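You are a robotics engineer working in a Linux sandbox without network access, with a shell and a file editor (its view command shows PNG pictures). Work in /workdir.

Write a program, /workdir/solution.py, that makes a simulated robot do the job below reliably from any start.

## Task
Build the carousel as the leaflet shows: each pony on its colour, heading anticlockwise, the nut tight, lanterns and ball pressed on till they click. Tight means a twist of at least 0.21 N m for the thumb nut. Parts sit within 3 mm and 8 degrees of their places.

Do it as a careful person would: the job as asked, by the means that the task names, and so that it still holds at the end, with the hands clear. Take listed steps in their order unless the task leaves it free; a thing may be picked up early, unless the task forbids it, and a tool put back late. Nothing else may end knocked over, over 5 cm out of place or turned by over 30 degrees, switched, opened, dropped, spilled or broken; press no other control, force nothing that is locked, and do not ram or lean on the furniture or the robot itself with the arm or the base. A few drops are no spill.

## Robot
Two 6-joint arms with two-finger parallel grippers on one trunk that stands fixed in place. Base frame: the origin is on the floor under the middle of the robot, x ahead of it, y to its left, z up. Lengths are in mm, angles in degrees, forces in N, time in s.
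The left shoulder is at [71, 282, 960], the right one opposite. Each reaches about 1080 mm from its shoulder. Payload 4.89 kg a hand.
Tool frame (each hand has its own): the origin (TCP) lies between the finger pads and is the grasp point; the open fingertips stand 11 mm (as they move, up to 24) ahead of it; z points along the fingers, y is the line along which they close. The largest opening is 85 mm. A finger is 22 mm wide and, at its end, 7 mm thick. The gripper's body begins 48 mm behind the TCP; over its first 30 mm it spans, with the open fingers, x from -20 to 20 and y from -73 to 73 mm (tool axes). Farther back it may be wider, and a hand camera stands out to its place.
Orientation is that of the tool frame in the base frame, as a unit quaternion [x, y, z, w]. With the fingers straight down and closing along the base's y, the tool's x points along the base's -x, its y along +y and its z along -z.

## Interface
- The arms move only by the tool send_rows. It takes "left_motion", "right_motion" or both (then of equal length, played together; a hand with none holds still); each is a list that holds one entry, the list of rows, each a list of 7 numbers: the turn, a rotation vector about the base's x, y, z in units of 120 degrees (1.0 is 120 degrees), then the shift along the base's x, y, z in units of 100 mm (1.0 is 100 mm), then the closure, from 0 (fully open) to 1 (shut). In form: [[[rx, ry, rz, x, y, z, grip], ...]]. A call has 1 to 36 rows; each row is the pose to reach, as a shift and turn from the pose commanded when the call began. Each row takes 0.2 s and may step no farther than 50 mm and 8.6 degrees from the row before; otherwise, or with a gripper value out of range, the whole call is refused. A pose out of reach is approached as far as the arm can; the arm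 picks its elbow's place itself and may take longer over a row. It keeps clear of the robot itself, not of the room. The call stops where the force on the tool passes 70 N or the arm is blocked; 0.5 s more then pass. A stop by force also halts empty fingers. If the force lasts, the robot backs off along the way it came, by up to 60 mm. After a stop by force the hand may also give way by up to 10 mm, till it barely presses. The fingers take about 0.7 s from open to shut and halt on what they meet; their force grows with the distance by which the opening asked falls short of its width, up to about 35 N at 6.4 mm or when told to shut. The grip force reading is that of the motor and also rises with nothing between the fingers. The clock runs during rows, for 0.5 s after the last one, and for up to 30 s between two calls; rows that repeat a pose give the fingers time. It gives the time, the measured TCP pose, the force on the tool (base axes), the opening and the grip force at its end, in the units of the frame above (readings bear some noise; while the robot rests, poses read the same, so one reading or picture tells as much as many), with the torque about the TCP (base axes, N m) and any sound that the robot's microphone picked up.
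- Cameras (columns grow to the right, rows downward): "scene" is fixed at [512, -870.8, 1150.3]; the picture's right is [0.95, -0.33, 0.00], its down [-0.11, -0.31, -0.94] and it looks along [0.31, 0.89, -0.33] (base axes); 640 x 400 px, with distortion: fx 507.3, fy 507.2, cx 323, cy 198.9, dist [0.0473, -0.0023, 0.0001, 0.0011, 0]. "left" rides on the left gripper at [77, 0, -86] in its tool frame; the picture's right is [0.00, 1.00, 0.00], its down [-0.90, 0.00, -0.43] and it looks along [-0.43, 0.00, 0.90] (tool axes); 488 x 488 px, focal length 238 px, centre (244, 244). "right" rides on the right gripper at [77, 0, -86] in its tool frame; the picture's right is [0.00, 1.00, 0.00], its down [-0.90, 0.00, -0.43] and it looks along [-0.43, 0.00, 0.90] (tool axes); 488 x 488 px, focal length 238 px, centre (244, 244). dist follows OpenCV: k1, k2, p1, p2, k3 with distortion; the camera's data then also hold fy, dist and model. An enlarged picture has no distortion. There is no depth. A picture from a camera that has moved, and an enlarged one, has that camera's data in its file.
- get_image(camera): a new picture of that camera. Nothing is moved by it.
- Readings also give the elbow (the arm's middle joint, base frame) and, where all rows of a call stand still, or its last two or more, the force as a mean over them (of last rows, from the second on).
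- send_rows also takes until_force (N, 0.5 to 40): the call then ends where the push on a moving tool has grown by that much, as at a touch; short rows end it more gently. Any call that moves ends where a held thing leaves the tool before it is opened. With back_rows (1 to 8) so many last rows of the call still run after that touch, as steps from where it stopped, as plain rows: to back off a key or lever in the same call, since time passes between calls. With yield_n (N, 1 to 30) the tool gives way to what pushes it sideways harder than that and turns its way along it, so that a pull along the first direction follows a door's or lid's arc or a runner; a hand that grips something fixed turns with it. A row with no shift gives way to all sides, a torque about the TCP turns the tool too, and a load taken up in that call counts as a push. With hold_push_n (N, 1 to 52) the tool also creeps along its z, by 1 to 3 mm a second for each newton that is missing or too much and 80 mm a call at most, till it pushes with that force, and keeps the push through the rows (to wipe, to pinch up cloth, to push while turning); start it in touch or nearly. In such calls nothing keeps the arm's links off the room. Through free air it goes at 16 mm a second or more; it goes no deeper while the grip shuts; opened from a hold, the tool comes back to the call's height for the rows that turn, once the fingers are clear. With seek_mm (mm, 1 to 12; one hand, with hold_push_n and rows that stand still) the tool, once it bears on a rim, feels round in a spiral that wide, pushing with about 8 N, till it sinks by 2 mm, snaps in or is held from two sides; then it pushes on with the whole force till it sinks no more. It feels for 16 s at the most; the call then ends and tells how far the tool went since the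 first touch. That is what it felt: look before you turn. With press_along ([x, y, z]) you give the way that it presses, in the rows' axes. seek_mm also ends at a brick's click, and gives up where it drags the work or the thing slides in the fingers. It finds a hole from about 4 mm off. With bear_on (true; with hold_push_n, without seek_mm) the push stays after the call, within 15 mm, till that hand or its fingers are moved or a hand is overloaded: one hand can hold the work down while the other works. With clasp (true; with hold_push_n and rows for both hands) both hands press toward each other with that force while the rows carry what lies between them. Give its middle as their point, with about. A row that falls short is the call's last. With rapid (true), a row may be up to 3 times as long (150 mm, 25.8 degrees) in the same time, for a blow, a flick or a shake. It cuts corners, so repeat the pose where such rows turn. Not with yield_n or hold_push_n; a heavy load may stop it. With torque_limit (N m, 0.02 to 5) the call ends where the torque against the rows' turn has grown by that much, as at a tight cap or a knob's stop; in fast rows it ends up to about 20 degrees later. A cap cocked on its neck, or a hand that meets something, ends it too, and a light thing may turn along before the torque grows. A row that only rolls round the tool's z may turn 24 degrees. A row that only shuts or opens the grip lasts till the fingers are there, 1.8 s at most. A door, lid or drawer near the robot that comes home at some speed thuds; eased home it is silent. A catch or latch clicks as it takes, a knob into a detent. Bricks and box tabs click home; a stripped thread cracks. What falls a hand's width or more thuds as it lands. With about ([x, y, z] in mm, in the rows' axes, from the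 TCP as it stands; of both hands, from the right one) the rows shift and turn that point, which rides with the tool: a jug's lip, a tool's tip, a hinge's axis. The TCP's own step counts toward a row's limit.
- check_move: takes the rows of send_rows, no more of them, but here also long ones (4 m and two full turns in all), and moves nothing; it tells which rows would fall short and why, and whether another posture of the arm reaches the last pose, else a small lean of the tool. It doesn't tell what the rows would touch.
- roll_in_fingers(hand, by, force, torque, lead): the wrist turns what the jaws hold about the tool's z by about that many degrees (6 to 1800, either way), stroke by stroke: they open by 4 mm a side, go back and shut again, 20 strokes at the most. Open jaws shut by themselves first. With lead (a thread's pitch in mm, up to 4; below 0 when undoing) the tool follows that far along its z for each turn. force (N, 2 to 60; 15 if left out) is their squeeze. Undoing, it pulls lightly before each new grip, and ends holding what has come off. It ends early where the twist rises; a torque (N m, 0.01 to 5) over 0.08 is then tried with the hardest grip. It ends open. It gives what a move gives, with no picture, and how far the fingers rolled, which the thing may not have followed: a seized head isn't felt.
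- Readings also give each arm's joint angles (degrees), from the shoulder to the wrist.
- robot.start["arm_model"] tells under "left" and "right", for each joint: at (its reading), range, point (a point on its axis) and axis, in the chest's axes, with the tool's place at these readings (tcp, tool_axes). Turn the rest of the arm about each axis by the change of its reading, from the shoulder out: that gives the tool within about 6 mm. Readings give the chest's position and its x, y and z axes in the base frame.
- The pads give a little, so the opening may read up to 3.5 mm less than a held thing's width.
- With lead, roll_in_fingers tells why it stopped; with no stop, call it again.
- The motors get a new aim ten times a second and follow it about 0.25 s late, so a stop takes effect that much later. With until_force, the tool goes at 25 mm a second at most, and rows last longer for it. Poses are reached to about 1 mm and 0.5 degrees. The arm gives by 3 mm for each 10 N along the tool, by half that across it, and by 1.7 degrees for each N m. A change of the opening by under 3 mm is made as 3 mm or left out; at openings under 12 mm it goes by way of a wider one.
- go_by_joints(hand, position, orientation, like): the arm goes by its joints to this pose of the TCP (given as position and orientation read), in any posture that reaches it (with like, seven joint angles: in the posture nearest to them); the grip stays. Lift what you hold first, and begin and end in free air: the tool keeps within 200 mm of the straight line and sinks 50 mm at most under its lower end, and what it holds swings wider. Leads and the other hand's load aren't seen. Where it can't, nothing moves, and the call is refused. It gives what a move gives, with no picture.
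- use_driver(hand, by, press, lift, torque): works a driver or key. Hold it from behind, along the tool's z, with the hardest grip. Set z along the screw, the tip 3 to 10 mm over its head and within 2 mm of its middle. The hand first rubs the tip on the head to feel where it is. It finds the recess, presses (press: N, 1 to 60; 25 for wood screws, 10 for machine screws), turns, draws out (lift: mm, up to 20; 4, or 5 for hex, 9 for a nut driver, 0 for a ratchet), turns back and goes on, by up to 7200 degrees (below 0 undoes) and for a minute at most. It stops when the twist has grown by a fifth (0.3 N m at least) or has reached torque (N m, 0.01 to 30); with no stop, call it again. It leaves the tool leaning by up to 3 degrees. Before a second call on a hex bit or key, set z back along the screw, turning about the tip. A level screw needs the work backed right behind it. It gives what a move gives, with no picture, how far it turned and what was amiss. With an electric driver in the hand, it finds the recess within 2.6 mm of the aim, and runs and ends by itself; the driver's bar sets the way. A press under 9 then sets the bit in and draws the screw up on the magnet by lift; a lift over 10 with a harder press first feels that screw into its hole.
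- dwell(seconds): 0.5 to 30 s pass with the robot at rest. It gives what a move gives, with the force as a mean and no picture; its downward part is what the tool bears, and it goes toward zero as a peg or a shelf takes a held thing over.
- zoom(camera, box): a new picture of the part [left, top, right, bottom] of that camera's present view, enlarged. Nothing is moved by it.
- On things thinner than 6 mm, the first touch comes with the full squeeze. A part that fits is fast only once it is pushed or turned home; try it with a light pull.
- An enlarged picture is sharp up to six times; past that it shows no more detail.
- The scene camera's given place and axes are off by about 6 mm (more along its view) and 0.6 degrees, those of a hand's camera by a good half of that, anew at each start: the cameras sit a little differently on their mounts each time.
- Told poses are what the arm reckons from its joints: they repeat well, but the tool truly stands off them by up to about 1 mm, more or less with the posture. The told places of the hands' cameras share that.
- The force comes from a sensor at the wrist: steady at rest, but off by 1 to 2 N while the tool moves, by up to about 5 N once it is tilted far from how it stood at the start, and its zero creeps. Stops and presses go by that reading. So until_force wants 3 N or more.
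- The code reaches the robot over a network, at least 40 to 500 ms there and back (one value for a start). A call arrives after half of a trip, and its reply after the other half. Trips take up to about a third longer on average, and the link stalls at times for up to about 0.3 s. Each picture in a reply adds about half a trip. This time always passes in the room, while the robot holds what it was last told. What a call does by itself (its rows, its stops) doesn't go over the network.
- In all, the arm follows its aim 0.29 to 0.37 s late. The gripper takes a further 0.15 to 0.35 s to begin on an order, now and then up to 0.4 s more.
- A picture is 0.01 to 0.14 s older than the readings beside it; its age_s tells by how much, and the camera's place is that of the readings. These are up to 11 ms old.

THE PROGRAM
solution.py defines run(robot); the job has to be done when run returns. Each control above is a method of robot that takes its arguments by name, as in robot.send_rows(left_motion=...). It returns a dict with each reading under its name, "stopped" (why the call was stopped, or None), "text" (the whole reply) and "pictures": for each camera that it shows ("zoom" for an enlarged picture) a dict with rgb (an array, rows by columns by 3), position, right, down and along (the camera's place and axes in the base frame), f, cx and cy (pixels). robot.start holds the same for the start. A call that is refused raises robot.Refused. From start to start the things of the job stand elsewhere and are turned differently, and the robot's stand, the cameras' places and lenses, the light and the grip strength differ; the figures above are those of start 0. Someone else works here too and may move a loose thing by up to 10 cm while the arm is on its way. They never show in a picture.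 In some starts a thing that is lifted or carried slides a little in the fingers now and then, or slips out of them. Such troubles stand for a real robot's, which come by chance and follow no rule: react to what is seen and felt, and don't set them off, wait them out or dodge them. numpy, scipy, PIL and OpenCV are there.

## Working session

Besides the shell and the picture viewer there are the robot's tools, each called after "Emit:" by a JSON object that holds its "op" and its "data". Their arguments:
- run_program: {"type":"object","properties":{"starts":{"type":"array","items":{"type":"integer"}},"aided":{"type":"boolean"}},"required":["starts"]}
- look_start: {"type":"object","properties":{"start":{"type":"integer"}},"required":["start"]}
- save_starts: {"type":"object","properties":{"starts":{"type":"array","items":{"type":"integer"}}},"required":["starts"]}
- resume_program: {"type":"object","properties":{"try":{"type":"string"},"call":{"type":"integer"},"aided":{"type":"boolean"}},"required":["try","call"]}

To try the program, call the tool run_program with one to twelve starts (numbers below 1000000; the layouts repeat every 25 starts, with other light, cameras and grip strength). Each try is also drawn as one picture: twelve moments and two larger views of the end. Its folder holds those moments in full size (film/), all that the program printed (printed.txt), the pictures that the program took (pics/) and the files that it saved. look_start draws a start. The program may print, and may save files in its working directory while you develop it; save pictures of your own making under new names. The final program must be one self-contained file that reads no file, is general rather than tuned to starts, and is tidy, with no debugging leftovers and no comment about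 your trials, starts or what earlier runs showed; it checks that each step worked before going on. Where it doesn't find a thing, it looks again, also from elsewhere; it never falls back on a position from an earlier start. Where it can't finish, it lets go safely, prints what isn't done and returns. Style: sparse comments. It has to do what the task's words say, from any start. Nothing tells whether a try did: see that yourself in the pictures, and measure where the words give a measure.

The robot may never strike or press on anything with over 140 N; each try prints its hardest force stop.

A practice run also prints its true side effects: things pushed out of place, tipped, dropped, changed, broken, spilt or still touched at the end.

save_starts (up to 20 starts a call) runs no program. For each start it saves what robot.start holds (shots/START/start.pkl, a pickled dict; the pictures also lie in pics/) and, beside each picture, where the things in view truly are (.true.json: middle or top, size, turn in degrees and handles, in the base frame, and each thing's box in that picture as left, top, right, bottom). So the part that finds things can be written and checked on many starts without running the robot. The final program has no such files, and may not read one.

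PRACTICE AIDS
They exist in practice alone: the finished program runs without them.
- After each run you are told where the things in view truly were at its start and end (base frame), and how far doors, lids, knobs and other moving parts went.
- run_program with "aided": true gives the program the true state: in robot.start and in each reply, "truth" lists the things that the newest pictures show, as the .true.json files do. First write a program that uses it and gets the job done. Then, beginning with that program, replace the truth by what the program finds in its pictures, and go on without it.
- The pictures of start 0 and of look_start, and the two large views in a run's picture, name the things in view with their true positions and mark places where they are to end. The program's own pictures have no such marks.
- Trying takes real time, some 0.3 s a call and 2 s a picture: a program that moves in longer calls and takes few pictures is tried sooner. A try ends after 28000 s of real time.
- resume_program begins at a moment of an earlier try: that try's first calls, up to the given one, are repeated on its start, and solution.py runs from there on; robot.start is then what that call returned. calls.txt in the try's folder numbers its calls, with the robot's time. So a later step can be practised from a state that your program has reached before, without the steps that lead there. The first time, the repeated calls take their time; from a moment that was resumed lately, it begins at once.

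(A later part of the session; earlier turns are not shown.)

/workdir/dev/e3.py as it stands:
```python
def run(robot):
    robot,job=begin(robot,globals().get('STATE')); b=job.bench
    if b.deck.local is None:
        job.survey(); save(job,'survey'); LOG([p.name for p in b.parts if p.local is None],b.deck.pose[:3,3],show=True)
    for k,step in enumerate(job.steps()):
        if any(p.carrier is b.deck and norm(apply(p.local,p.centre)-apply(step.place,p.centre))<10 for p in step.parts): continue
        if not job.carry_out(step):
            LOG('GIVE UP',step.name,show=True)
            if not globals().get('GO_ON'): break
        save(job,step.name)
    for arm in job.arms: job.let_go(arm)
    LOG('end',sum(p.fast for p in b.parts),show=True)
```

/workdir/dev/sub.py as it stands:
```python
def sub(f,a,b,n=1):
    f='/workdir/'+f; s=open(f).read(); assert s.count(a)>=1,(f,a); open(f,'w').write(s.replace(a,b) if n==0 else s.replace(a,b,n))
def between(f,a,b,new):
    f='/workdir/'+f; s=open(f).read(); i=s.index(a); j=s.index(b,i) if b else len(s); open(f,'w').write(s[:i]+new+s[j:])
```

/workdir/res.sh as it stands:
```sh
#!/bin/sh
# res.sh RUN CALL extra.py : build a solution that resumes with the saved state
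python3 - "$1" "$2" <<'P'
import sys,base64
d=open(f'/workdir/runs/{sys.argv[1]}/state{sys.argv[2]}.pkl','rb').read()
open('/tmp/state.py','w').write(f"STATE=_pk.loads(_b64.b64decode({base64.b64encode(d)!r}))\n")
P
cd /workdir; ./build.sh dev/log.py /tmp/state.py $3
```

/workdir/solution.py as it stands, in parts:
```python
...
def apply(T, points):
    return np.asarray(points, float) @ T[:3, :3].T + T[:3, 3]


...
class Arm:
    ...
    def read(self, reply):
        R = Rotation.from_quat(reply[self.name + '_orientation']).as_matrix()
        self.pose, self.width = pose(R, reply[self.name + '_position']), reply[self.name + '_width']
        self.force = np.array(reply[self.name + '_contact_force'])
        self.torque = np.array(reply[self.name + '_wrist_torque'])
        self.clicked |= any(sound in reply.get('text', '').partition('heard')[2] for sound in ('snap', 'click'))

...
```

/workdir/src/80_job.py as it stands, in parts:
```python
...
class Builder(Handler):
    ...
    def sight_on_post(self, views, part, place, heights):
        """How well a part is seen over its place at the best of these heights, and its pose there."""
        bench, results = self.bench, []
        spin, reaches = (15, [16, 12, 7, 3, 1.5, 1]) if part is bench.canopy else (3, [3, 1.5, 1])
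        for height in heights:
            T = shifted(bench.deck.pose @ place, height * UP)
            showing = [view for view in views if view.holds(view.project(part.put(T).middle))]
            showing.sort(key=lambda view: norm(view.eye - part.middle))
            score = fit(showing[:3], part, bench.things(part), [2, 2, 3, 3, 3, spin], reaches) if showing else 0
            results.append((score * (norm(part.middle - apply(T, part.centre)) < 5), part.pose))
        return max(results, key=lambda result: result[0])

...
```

```bash
cd /workdir && python3 - <<'P'
exec(open('dev/sub.py').read())
sub('src/80_job.py',"spin, reaches = (15, [16, 12, 7, 3, 1.5, 1]) if part is bench.canopy else (3, [3, 1.5, 1])","spin, off, reaches = (15, 8, [16, 12, 7, 3, 1.5, 1]) if part is bench.canopy else (3, 5, [3, 1.5, 1])")
sub('src/80_job.py',"apply(T, part.centre)) < 5), part.pose))","apply(T, part.centre)) < off), part.pose))")
P
./res.sh 028_start135 508 dev/e3.py && python3 -c "import ast;ast.parse(open('solution.py').read())" && sed -n 500,530p runs/028_start135/calls.txt | cut -c1-150
```

```text
500 1184.0 s zoom
501 1184.5 s zoom
502 1186.6 s send_rows
503 1191.5 s send_rows
504 1192.8 s send_rows
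505 1194.2 s send_rows
506 1196.5 s send_rows
507 1199.0 s send_rows
508 1199.3 s zoom
509 1203.3 s send_rows
510 1207.1 s send_rows
511 1207.4 s zoom
512 1209.5 s send_rows
513 1211.4 s send_rows
514 1213.5 s send_rows
515 1215.6 s send_rows
516 1217.4 s send_rows
517 1217.8 s zoom
518 1220.5 s send_rows
519 1221.8 s send_rows
520 1225.3 s send_rows
521 1225.7 s zoom
522 1226.2 s zoom
523 1226.7 s zoom
524 1227.1 s zoom
525 1230.6 s send_rows
526 1233.2 s send_rows
527 1233.5 s zoom
528 1234.0 s zoom
529 1234.5 s zoom
530 1234.9 s zoom
```

```bash
cd /workdir && cat src/40_world.py src/20_parts.py
```

```text
# ---------------------------------------------------------------- the bench and what is known to be on it

SEEN = 0.3


class Bench:
    """The board's frame has its origin on its top, where the deck belongs; x points to the leaflet."""

    def __init__(self):
        self.deck = deck()
        self.board = Thing('board', [Piece('wood', block([-170, -430, -BOARD_HEIGHT], [130, 430, 0]))])
        self.ground = Thing('ground', [Piece('table', block([-240, -625, -60], [400, 565, -BOARD_HEIGHT]), 0),
                                       Piece('wood', block([-170, -430, -60], [130, 430, 0]), 0)])
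        pegs = [Piece('wood', lathe((3.5, 0), (3.5, 7), sides=8) + [x, y, 0], 0)
                for x in (-125, -60) for y in (200, 280, 360)]
        tenons = [Piece('wood', block([x - 3.5, y - 7, 0], [x + 3.5, y + 7, TENON_HEIGHT]), 0)
                  for x in (20, 85) for y in (195, 290, 385)]
        self.rack = Thing('rack', pegs + tenons)
        blue = [[172, 380, -11], [172, 430, -11], [190, 478, -11], [400, 460, -11], [400, 290, -11], [250, 290, -11],
                [182, 375, 35], [182, 430, 35], [225, 350, 100], [225, 420, 100], [320, 330, 110], [320, 430, 110]]
        pink = [[195, -230, -11], [195, -290, -11], [250, -470, -11], [400, -470, -11], [400, -280, -11],
                [195, -235, 25], [245, -330, 75], [260, -420, 75], [340, -310, 80], [340, -420, 80]]
        self.cloths = Thing('cloths', [Piece('blue', np.array(blue, float), 0), Piece('pink', np.array(pink, float), 0)])
        screen = [[x, y, z] for x, y in [(-325, -620), (-580, -555), (-800, -650), (-325, -900)] for z in (-700, 225)]
        self.furniture = Thing('furniture', [Piece('grey', np.array(screen, float), 0),
                                             Piece('grey', block([-30, -1100, -700], [500, -650, 700]), 0)])
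        self.leaflet = Thing('leaflet', [Piece('paper', slab([(0, -11), (4, -11), (150, 258), (146, 260)], 415))])
        for thing in self.ground, self.rack, self.cloths, self.furniture:
            thing.put(np.eye(4), self.board)
        self.drums = [ring(colour + ' drum', colour, 36, 28) for colour in DRUMS]
        self.lanterns = [lantern() for _ in STUDS]
        self.ponies = [pony(colour) for colour in SPOTS]
        self.canopy, self.collar, self.nut, self.ball = canopy(), ring('collar', 'blue', 26, 10), nut(), ball()
        self.parts = [self.canopy, *self.ponies, *self.drums, self.collar, self.nut, self.ball, *self.lanterns]

    def things(self, *without):
        every = [self.ground, self.rack, self.cloths, self.furniture, self.leaflet, self.deck, *self.parts]
        return [thing for thing in every if thing.local is not None and thing not in without]

    def loose(self):
        return [part for part in self.parts if part.carrier is None]

    def carousel(self):
        """The deck with all that is on it, as one thing."""
        pieces = [Piece(piece.colour, apply(part.local, piece.points), piece.trust, piece.face)
                  for part in self.parts if part.carrier is self.deck for piece in part.pieces]
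        return Thing('carousel', self.deck.pieces + pieces).put(self.deck.pose)

    def scenery(self):
        return [thing for thing in self.things(self.deck) if thing.carrier is not self.deck]

    def lay_out(self):
        self.board.put(shifted(self.deck.pose, -DECK_HEIGHT * UP))
        self.leaflet.put(self.board.pose @ pose(p=[165, 0, 0]))

    def set_level(self, level):
        """Corrects the height of the deck's top, and of everything else with it."""
        rise = (level - DECK_HEIGHT - self.board.pose[2, 3]) * UP
        for thing in self.things(self.deck) + [self.board]:
            if thing.carrier is None:
                thing.put(shifted(thing.local, rise))
        self.deck.put(shifted(self.deck.pose, (level - self.deck.pose[2, 3]) * UP))

    def fit_fixtures(self, views):
        others = [self.cloths, self.deck]
        fit(views, self.board, others, [40, 40, 1e-3, 1e-3, 1e-3, 8], [50, 30, 15, 8, 4, 2])
        self.leaflet.put(self.board.pose @ pose(p=[178, 0, 0]))
        if fit(views, self.leaflet, others, [20, 30, 1e-3, 1e-3, 1e-3, 4], [45, 30, 15, 8, 4]) < 0.1:
            self.leaflet.put(self.board.pose @ pose(p=[150, 0, 0]))

    def table_in(self, view):
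        """Marks the pixels of a view that look down on the table."""
        steps = np.arange(2, len(view.rgb), 4.0)
        points = view.on_level(np.dstack(np.meshgrid(steps, steps)), self.board.pose[2, 3] - BOARD_HEIGHT)
        x, y, _ = np.moveaxis(apply(inverse(self.board.pose), points), -1, 0)
        return np.kron((x > -228) & (x < 330) & (y > -615) & (y < 555), np.ones((4, 4), bool))

    def free_spots(self, part):
        """Points on the board with room for a part and the fingers, the handiest first."""
        spots = apply(self.board.pose, grid(range(-140, 60, 20), range(-400, 401, 20), [0]))
        gaps = [thing.gaps(spots + 12 * UP, np.zeros(len(spots)), 200) for thing in self.things(part, self.ground)]
        gaps = np.min(gaps, 0) - norm(part.points[:, :2], axis=1).max()
        cost = np.max([norm(spots - arm_base(side), axis=1) for side in (1, -1)], 0) - 4 * np.minimum(gaps, 70)
        chosen = []
        for spot in spots[gaps > 22][np.argsort(cost[gaps > 22])]:
            if all(norm(spot - other) > 90 for other in chosen):
                chosen.append(spot)
        return chosen[:4]

    def supports(self):
        return [self.ground, self.deck] + [self.canopy] * (self.canopy.carrier is self.deck)

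    def level_seen(self, eye, ray):
        """The height of the surface on which a ray ends."""
        depth = cast(eye, unit([ray]), self.supports())[0][0]
        return eye[2] + depth * unit(ray)[2] if np.isfinite(depth) else self.board.pose[2, 3]

    def heights(self, points):
        return np.min([thing.gaps(points, np.zeros(len(points)), 20) for thing in self.supports()], 0)

    def unrest(self, part):
        """How far a part is from lying on something."""
        return abs(self.heights(apply(part.pose, part.points)).min())

    def leaning(self, part):
        x, y, _ = apply(inverse(self.board.pose) @ part.pose, part.points).T
        over = (x > -170) & (x < 130) & (abs(y) < 430)
        return over.any() and not over.all()

    def sighting(self, views, part, near, within):
        """The score and pose of the likeliest way in which a loose part lies near a place in the first view."""
        view, others, before, best = views[0], self.things(part), part.local, (0, None)
        levels = list(self.board.pose[2, 3] + np.array([-BOARD_HEIGHT, 0, DECK_HEIGHT]))
        if self.canopy.carrier is self.deck and near[2] > self.canopy.pose[2, 3]:
            levels = [self.level_seen(near, -UP)]
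        for orientations, tilt in (part.rests, 1.5), (part.leans, 10):
            for T in guesses(view, part, others, near, within, orientations, 3 + part.keyed) if best[0] < 0.7 else []:
                ray = apply(T, part.centre) - view.eye
                for level in levels:
                    part.put(shifted(T, ray * (level - apply(T, part.points)[:, 2].min()) / min(ray[2], -1)))
                    if self.unrest(part) < (13 if self.leaning(part) else 9):
                        spread = [6, 6, 6, *[10 if self.leaning(part) else tilt] * 2, 12]
                        score = fit(views, part, others, spread, [6, 4, 2.5, 1.5, 1.2], floor=self.heights, least=0.7)
                        score *= ramp(self.unrest(part), 8, 3) * (0.9 if part.pose[2, 2] < -0.8 else 1)
                        score *= 1 if orientations is part.rests else 0.95 if self.leaning(part) else 0.75
                        best = max(best, (score, part.pose), key=lambda sighting: sighting[0])
        part.put(before)
        return best

    def scan(self, views, parts):
        """Searches whole views for loose parts; those not found lose their place."""
        tables = [self.table_in(view) for view in views]
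        for part in parts:
            part.put(None)
        for _, group in itertools.groupby(parts, lambda part: part.name):
            group, found = list(group), []
            part, colour = group[0], group[0].pieces[0].colour
            patch = np.vstack([piece.points for piece in part.pieces if piece.colour == colour])
            height = min(patch[:, 2].mean(), part.radius, 35)
            clues = []
            for view, table in zip(views, tables):
                for pixel, area in zip(*view.blobs(colour, self.things(), table)):
                    near = view.on_level(pixel, self.level_seen(view.eye, view.rays(pixel)) + height)
                    size = np.sqrt(area) * view.local(near)[2] / view.focal / norm(np.ptp(patch, axis=0))
                    if 0.15 < size < 1:
                        clues.append((norm(near - view.eye), view, near))
            for _, view, near in sorted(clues, key=lambda clue: clue[0]):
                if all(score < 0.5 or norm(apply(T, part.centre) - near) > part.radius for score, T in found):
                    also = [other for other in views if other is not view and other.holds(other.project(near))]
                    also.sort(key=lambda other: norm(near - other.eye))
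                    found.append(self.sighting([view, *also[:1]], part, near, part.radius))
            for score, T in sorted(found, key=lambda sighting: -sighting[0]):
                taken = [other.middle for other in parts if other.local is not None]
                if group and score > SEEN and all(norm(apply(T, part.centre) - at) > 15 for at in taken):
                    group.pop(0).put(T)
# ---------------------------------------------------------------- solids

def lathe(*profile, sides=32):
    ring = heading(np.arange(sides) * 360 / sides)
    return np.vstack([r * ring + z * UP for r, z in profile])


def globe(radius, height, stretch=1.0):
    angles = np.radians(np.linspace(0, 180, 11))
    return lathe(*zip(radius * np.sin(angles), height - stretch * radius * np.cos(angles)), sides=20)


def slab(outline, thickness):
    return np.array([[x, y, z] for x, z in outline for y in (-thickness / 2, thickness / 2)])


def block(low, high):
    return grid(*zip(low, high))


class Piece:
    """A convex lump of one colour. Trust tells how closely its edges match the real thing's."""

    def __init__(self, colour, points, trust=1.0, face=False):
        self.colour, self.points, self.trust, self.face = colour, points, trust, face
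        faces = np.unique(ConvexHull(points).equations[:, :3].round(4), axis=0)
        self.normals = unit(np.vstack([faces, directions(40)]))
        self.offsets = (points @ self.normals.T).max(0)
        self.centre = (points.min(0) + points.max(0)) / 2
        self.radius = norm(points - self.centre, axis=1).max()

    def distance(self, points):
        return (points @ self.normals.T - self.offsets).max(-1)

    def entry(self, origin, rays):
        slope = rays @ self.normals.T
        t = (self.offsets - self.normals @ origin) / np.where(slope == 0, 1e-12, slope)
        first, last = np.where(slope < 0, t, 0).max(1), np.where(slope < 0, np.inf, t).min(1)
        return np.where(first < last, first, np.inf)


class Thing:
    """Pieces that move together, alone or riding on a carrier."""

    def __init__(self, name, pieces):
        self.name, self.pieces = name, pieces
        self.points = np.vstack([piece.points for piece in pieces])
        self.centre = (self.points.min(0) + self.points.max(0)) / 2
        self.radius = norm(self.points - self.centre, axis=1).max()
        self.carrier, self.local = None, None

    @property
    def pose(self):
        return self.local if self.carrier is None else self.carrier.pose @ self.local

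    @property
    def middle(self):
        return apply(self.pose, self.centre)

    def put(self, local, carrier=None):
        self.local, self.carrier = local, carrier
        return self

    def copy(self):
        return Thing(self.name, self.pieces)

    def gaps(self, centres, radii, beyond):
        """The room between spheres and this thing; it is not worked out where it exceeds `beyond`."""
        T = self.pose
        gaps = np.full(len(centres), float(beyond))
        near = np.flatnonzero(norm(centres - self.middle, axis=1) - radii < self.radius + beyond)
        local = (centres[near] - T[:3, 3]) @ T[:3, :3]
        for piece in self.pieces if len(near) else []:
            close = norm(local - piece.centre, axis=1) - radii[near] < piece.radius + beyond
            index = near[close]
            gaps[index] = np.minimum(gaps[index], piece.distance(local[close]) - radii[index])
        return gaps


def cast(origin, rays, things):
    """How far each ray goes, and the piece that it ends on."""
    depth, struck = np.full(len(rays), np.inf), np.full(len(rays), None)

    def passing(centre, radius, aims):
        return centre @ centre - np.maximum(aims @ centre, 0) ** 2 < radius ** 2

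    for thing in things:
        T = thing.pose
        near = np.flatnonzero(passing(thing.middle - origin, thing.radius, rays))
        start, aims = (origin - T[:3, 3]) @ T[:3, :3], rays[near] @ T[:3, :3]
        for piece in thing.pieces if len(near) else []:
            close = passing(piece.centre - start, piece.radius, aims)
            t, index = piece.entry(start, aims[close]), near[close]
            first = t < depth[index]
            depth[index[first]], struck[index[first]] = t[first], piece
    return depth, struck


# ---------------------------------------------------------------- the kit, as the leaflet shows it

DRUMS = ['teal', 'white', 'purple', 'orange']
SPOTS = {'green': 0, 'orange': 60, 'purple': 120, 'pink': 180, 'blue': 240, 'yellow': 300}
STUDS = range(30, 360, 60)
SPOT_RING, STUD_RING = 66.0, 91.0
DECK_HEIGHT, BOARD_HEIGHT, ROD_LENGTH, STUD_HEIGHT, TENON_HEIGHT = 26.0, 11.0, 194.0, 9.0, 10.0
ROD_SHOULDER, THREAD, PITCH, BALL_SOCKET = 170.0, 7.0, 1.25, 8.7


def around(angle, radius):
    return pose(turn(UP, angle), radius * heading(angle))


def end_face(colour, radius, bore, height, facing, trust=1.0):
    """A flat end with its hole. Its rim shows even against its own colour, by the shading."""
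    return [Piece(colour, lathe((radius, height), (radius, height + 0.03 * facing)), trust, face=True),
            Piece('hole', lathe((bore, height), (bore, height + 0.06 * facing), sides=20), 1.5)]


def postures(*tilts, spins=(0,)):
    """A part's orientations with its axis at these angles from upright, and spun about that axis by `spins`."""
    return np.vstack([turn(UP, np.arange(0, 360, 15.0 if tilt % 180 else 360)) @ turn(Y, tilt) @ turn(UP, spin)
                      for tilt, spin in grid(tilts, spins)])


class Part(Thing):
    """A loose part, known by the colour of its first piece.

    It is gripped `width` wide in the heights `band`, and may then turn by `sway` between the pads.
    It is found in the orientations `rests` or, propped up, `leans`; `lies` is the tilt of its axis on its side.
    """

    def __init__(self, name, pieces, width, band, rests, leans, lies=None, sway=0, reversible=False, keyed=False):
        super().__init__(name, pieces)
        self.width, self.band, self.rests, self.leans, self.lies = width, band, rests, leans, lies
        self.sway, self.reversible, self.keyed = sway, reversible, keyed
        self.height, self.fast, self.screwed = self.points[:, 2].max(), False, False
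        self.flip = pose(turn(X, 180), self.height * UP)

    @property
    def lying(self):
        return bool(self.lies) and abs(self.pose[2, 2]) < 0.6

    @property
    def rise(self):
        """How far it is lifted when taken: a pony must come off its tenon, or have room to swing down."""
        return 14 + self.keyed * (TENON_HEIGHT + 95 * (1 - max(self.pose[2, 2], 0)))


def ring(name, colour, width, height):
    pieces = [Piece(colour, lathe((width / 2, 0), (width / 2, height)), 0.5),
              *end_face(colour, width / 2, 4.4, height, 1), *end_face(colour, width / 2, 4.4, 0, -1)]
    return Part(name, pieces, width, (0, height), postures(0, 90), postures(25, 45), lies=90, sway=30, reversible=True)


def lantern():
    pieces = [Piece('yellow', globe(7.8, 25.2, 1.14), 0.5), Piece('white', lathe((8, 0), (8, 17), (5.2, 19))),
              *end_face('white', 8, 4.3, 0, -1)]
    return Part('lantern', pieces, 16, (0, 26), postures(0, 90), postures(55, 73, 107, 125), lies=90)


def pony(colour):
    outlines = [[(-20.6, 57.5), (-14.6, 61.2), (6.4, 61), (16.9, 53.5), (12.4, 44.5), (-19.1, 44.5)],
                [(5.4, 60.5), (10.4, 72), (17.9, 77), (20.4, 71.5), (16.9, 53.5)],
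                [(17.9, 77), (27.4, 62.5), (25.9, 60), (18.4, 62.8), (14.4, 69.5)],
                [(20.4, 42), (18.4, 32), (13.4, 32.5), (10.4, 46.5), (16.4, 52.5)],
                [(-10.6, 44.5), (-16.6, 30.5), (-21.6, 30.8), (-19.6, 51.5)],
                [(-27.6, 48.5), (-24.6, 48), (-19.6, 55.5), (-22.6, 59)]]
    pieces = [Piece(colour, slab(outline, 11.3), 0.6) for outline in outlines]
    pieces += [Piece('white', block([-9.6, -6.8, 51.5], [3.9, 6.8, 61.7]), 0.3),
               Piece('gold', block([-11.2, -7.1, 0], [11.2, 7.1, 15.8])),
               Piece('gold', lathe((4.4, 16), (4.4, 94), sides=16), 0.5), Piece('gold', globe(6.2, 98, 0.97), 0.5)]
    rests = np.vstack([postures(0, spins=range(0, 360, 15)), postures(90, spins=(90, -90)),
                       postures(75.5), postures(71, 113, spins=(180,))])
    leans = postures(20, 45, 70, 100, spins=range(0, 360, 45))
    return Part(colour + ' pony', pieces, 12, (96, 100), rests, leans, sway=90, keyed=True)


def canopy():
    pieces = [Piece('red', lathe((16.5, 20), (16.5, 46))), *end_face('red', 16.5, 4.3, 46, 1)]
    for k in range(12):
        edges = heading(30.0 * k + np.array([0, 15, 30]))
        for profile in [(101, 0), (101, 8.8), (51, 15.7), (51, 0)], [(51, 0), (51, 15.7), (16, 28), (16, 0)]:
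            points = np.vstack([r * edges + z * UP for r, z in profile])
            pieces.append(Piece('red' if k % 2 else 'white', points, 0.5))
    return Part('canopy', pieces, 33, (30, 46), postures(0, spins=range(0, 60, 10)),
                postures(12, 30, spins=range(0, 60, 15)))


def nut():
    pieces = [Piece('gold', lathe((14.8, 4), (14.8, 14)), 0.5), Piece('gold', lathe((8, 0), (8, 4)), 0.5),
              Piece('gold', lathe((14.8, 4), (14.8, 3.97)), face=True),
              *end_face('gold', 14.8, 4.3, 14, 1, trust=0.4), *end_face('gold', 8, 4.3, 0, -1)]
    return Part('nut', pieces, 30, (4, 14), postures(0, 90, 180), postures(20, 40, 145), lies=90, sway=30)


def ball():
    pieces = [Piece('red', globe(11, 17.8, 1.06), 0.7), Piece('red', lathe((7.5, 0), (7.5, 10))),
              *end_face('red', 7.5, 4.3, 0, -1)]
    return Part('ball', pieces, 22, (15, 21), postures(0, 77, 180), postures(45, 105, 130), lies=77)


def deck():
    pieces = [Piece(colour, apply(around(angle, SPOT_RING), lathe((17.7, 0), (17.7, 0.2))))
              for colour, angle in SPOTS.items()]
    pieces += [Piece('gold', apply(around(angle, SPOT_RING), block([-2.9, -6.8, 0], [2.9, 6.8, TENON_HEIGHT])), 0.3)
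               for angle in SPOTS.values()]
    stud = lathe((3.9, 0), (3.9, STUD_HEIGHT - 1.1), (2.9, STUD_HEIGHT), sides=16)
    pieces += [Piece('gold', apply(around(angle, STUD_RING), stud)) for angle in STUDS]
    pieces += [Piece('cream', lathe((101.4, -7), (101.4, 0), sides=48), 0.1),
               Piece('red', lathe((105, -DECK_HEIGHT), (105, -8), (103, -7), sides=48), 0.1),
               Piece('steel', lathe((4, 0), (4, ROD_LENGTH), sides=12), 0)]
    return Thing('deck', pieces)


def gripper(width):
    return Thing('gripper', [Piece('black', block(*box), 0) for box in hand_boxes(width)])


def arm_body(T, side):
    boxes = [([-15, -60, -50], [15, 60, 24]), ([-62, -72, -130], [100, 72, -48])]
    hand = [lathe((46, -130), (60, -200), (60, -300), sides=12), *(block(*box) for box in boxes)]
    wrist, inner, _, outer, *_, elbow = solve_arm(T, side)[2]
    joints = [wrist, inner, outer, elbow, elbow + inner - outer, arm_base(side) + inner - outer, arm_base(side)]
    knob = (LINK_RADIUS + 10) * directions(30)
    links = [np.vstack([a + knob, b + knob]) for a, b in zip(joints, joints[1:])]
    return Thing('arm', [Piece('black', points, 0) for points in links + [apply(T, p) for p in hand]]).put(np.eye(4))
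```

Emit:
{"op": "resume_program", "data": {"try": "028_start135", "call": 519}}

```text
start 135: the program ran to its end; ended at 1751 s after 207 calls; force stops 0; side effects: none; picture: runs/029_start135/film.png
truly, at the start (base frame, mm): carousel deck middle [810.0, 40.0, 861.0], turned -90.0 degrees; pink pony middle [830.0, 330.0, 803.0], turned -90.0 degrees; blue pony middle [895.0, 425.0, 803.0], turned -90.0 degrees; yellow pony middle [830.0, 235.0, 803.0], turned -90.0 degrees; green pony middle [895.0, 235.0, 803.0], turned -90.0 degrees; orange pony middle [830.0, 425.0, 803.0], turned -90.0 degrees; purple pony middle [895.0, 330.0, 803.0], turned -90.0 degrees; teal column drum middle [643.0, -17.0, 765.0], turned 30.0 degrees; white column drum middle [600.0, -78.0, 754.0], turned -61.0 degrees; purple column drum middle [898.0, -103.0, 765.0], turned -23.0 degrees; orange column drum middle [809.0, -108.0, 765.0], turned 21.0 degrees; striped canopy middle [861.0, -326.0, 774.0], turned -131.0 degrees; canopy collar middle [623.0, -293.0, 745.0], turned 30.0 degrees; toy lantern middle [814.0, 486.0, 748.0], turned -33.0 degrees; toy lantern middle [961.0, 368.0, 748.0], turned -3.0 degrees; toy lantern middle [788.0, 240.0, 759.0], turned 146.0 degrees
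truly, at the end (base frame, mm): carousel deck middle [785.0, 106.0, 861.0], turned -91.0 degrees; pink pony middle [719.0, 106.0, 829.0], turned -90.0 degrees; blue pony middle [751.0, 49.0, 829.0], turned -31.0 degrees; yellow pony middle [817.0, 48.0, 829.0], turned 29.0 degrees; green pony middle [851.0, 105.0, 829.0], turned 89.0 degrees; orange pony middle [819.0, 162.0, 829.0], turned 149.0 degrees; purple pony middle [752.0, 163.0, 829.0], turned -151.0 degrees; teal column drum middle [785.0, 105.0, 791.0], turned 30.0 degrees; white column drum middle [785.0, 105.0, 819.0], turned -44.0 degrees; purple column drum middle [785.0, 106.0, 847.0], turned -4.0 degrees; orange column drum middle [785.0, 106.0, 875.0], turned 27.0 degrees; striped canopy middle [784.0, 106.0, 912.0], turned -107.0 degrees; canopy collar middle [785.0, 105.0, 940.0], turned 19.0 degrees; toy lantern middle [784.0, 15.0, 794.0], turned -141.0 degrees; toy lantern middle [707.0, 152.0, 794.0], turned -15.0 degrees; toy lantern middle [786.0, 197.0, 794.0], turned 132.0 degrees
nut: the nut is not where it was
ball: stopped in row 4 (right hand): the held thing left the tool; the commanded pose is now the measured one
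[715 1751] end 8
```

```bash
cd /workdir && grep -v "play\| fit " runs/029_start135/log.txt | cut -c1-200 | head -80
```

```text
[511 1228]  sighting nut 0.00 False
[553 1290]  sighting nut 0.55 (array([ 666.8, -113.3,  757.8]), array([-0., -0., -1.]))
[559 1300] PICK nut left merit 2.30 open 44/30 STAGE ok True lean 110 tcp [17.1  3.8 -6.7]
[566 1316]  released
[568 1324]  sighting nut 0.22 (array([668.1, -64.2, 763.5]), array([0.8, 0. , 0.6]))
[568 1324] PICK nut left merit 3.19 open 44/30  ok False lean -158 tcp [ -5.3 -11.3  -4.8]
[572 1338]  sighting nut 0.77 (array([669.6, -65. , 765.4]), array([-1., -0.,  0.]))
[572 1338] PICK nut right merit 3.11 open 44/30  ok False lean 110 tcp [ -3.6 -14.2  -1.3]
[575 1350]  sighting nut 0.18 (array([950.5, -60.9, 762.9]), array([-0.9, -0. ,  0.4]))
[581 1361] PICK nut left merit 3.13 open 44/30  ok True lean 20 tcp [-3.7 -9.5 22.1]
[587 1378]  INSERT nut h -1.2 click False
[589 1382]  released
[596 1392]  thread_left 6.61 deck [784.6 105.9] -2.3
[598 1447]    !! fingers rolled: 720.0 / strokes: 6
[598 1447]  roll (720, 0.26) f [-0.4  0.1  0.5]
[600 1447]  thread_left 4.51 deck [784.6 105.7] -2.3
[602 1502]    !! fingers rolled: 720.0 / strokes: 6
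[602 1502]  roll (720, 0.26) f [-0.4  0.3  0.2]
[604 1502]  thread_left 1.97 deck [784.5 106.1] -2.3
[606 1558]    !! fingers rolled: 720.0 / strokes: 6
[606 1558]  roll (720, 0.26) f [0.1 0.5 0.3]
[608 1558]  thread_left -0.47 deck [784.6 105.7] -2.4
[610 1574]    !! fingers rolled: 1.0 / strokes: 2
[610 1574]  roll (720, 0.26) f [-0.1  0.8  0.1]
[612 1574]  thread_left -0.70 deck [784.6 106. ] -2.3
[616 1581]  twist -0.023
[632 1606] STATE nut
[636 1617]  sighting ball 0.80 (array([ 668.6, -328.2,  760.8]), array([ 0.9, -0.4,  0.2]))
[642 1628] PICK ball right merit 3.20 open 36/22  ok True lean -69 tcp [-18.7   0.   21.4]
[686 1686]  sighting ball 0.71 (array([ 748.7, -327. ,  761. ]), array([-1. ,  0. ,  0.2]))
[692 1696] PICK ball right merit 3.03 open 36/22  ok True lean 64 tcp [-18.3  -0.2  22.9]
[698 1712]  INSERT ball h 0.4 click False
[701 1718]  released
[713 1745]    !! heard: snap
[714 1747] STATE ball
[715 1751] end 8
```

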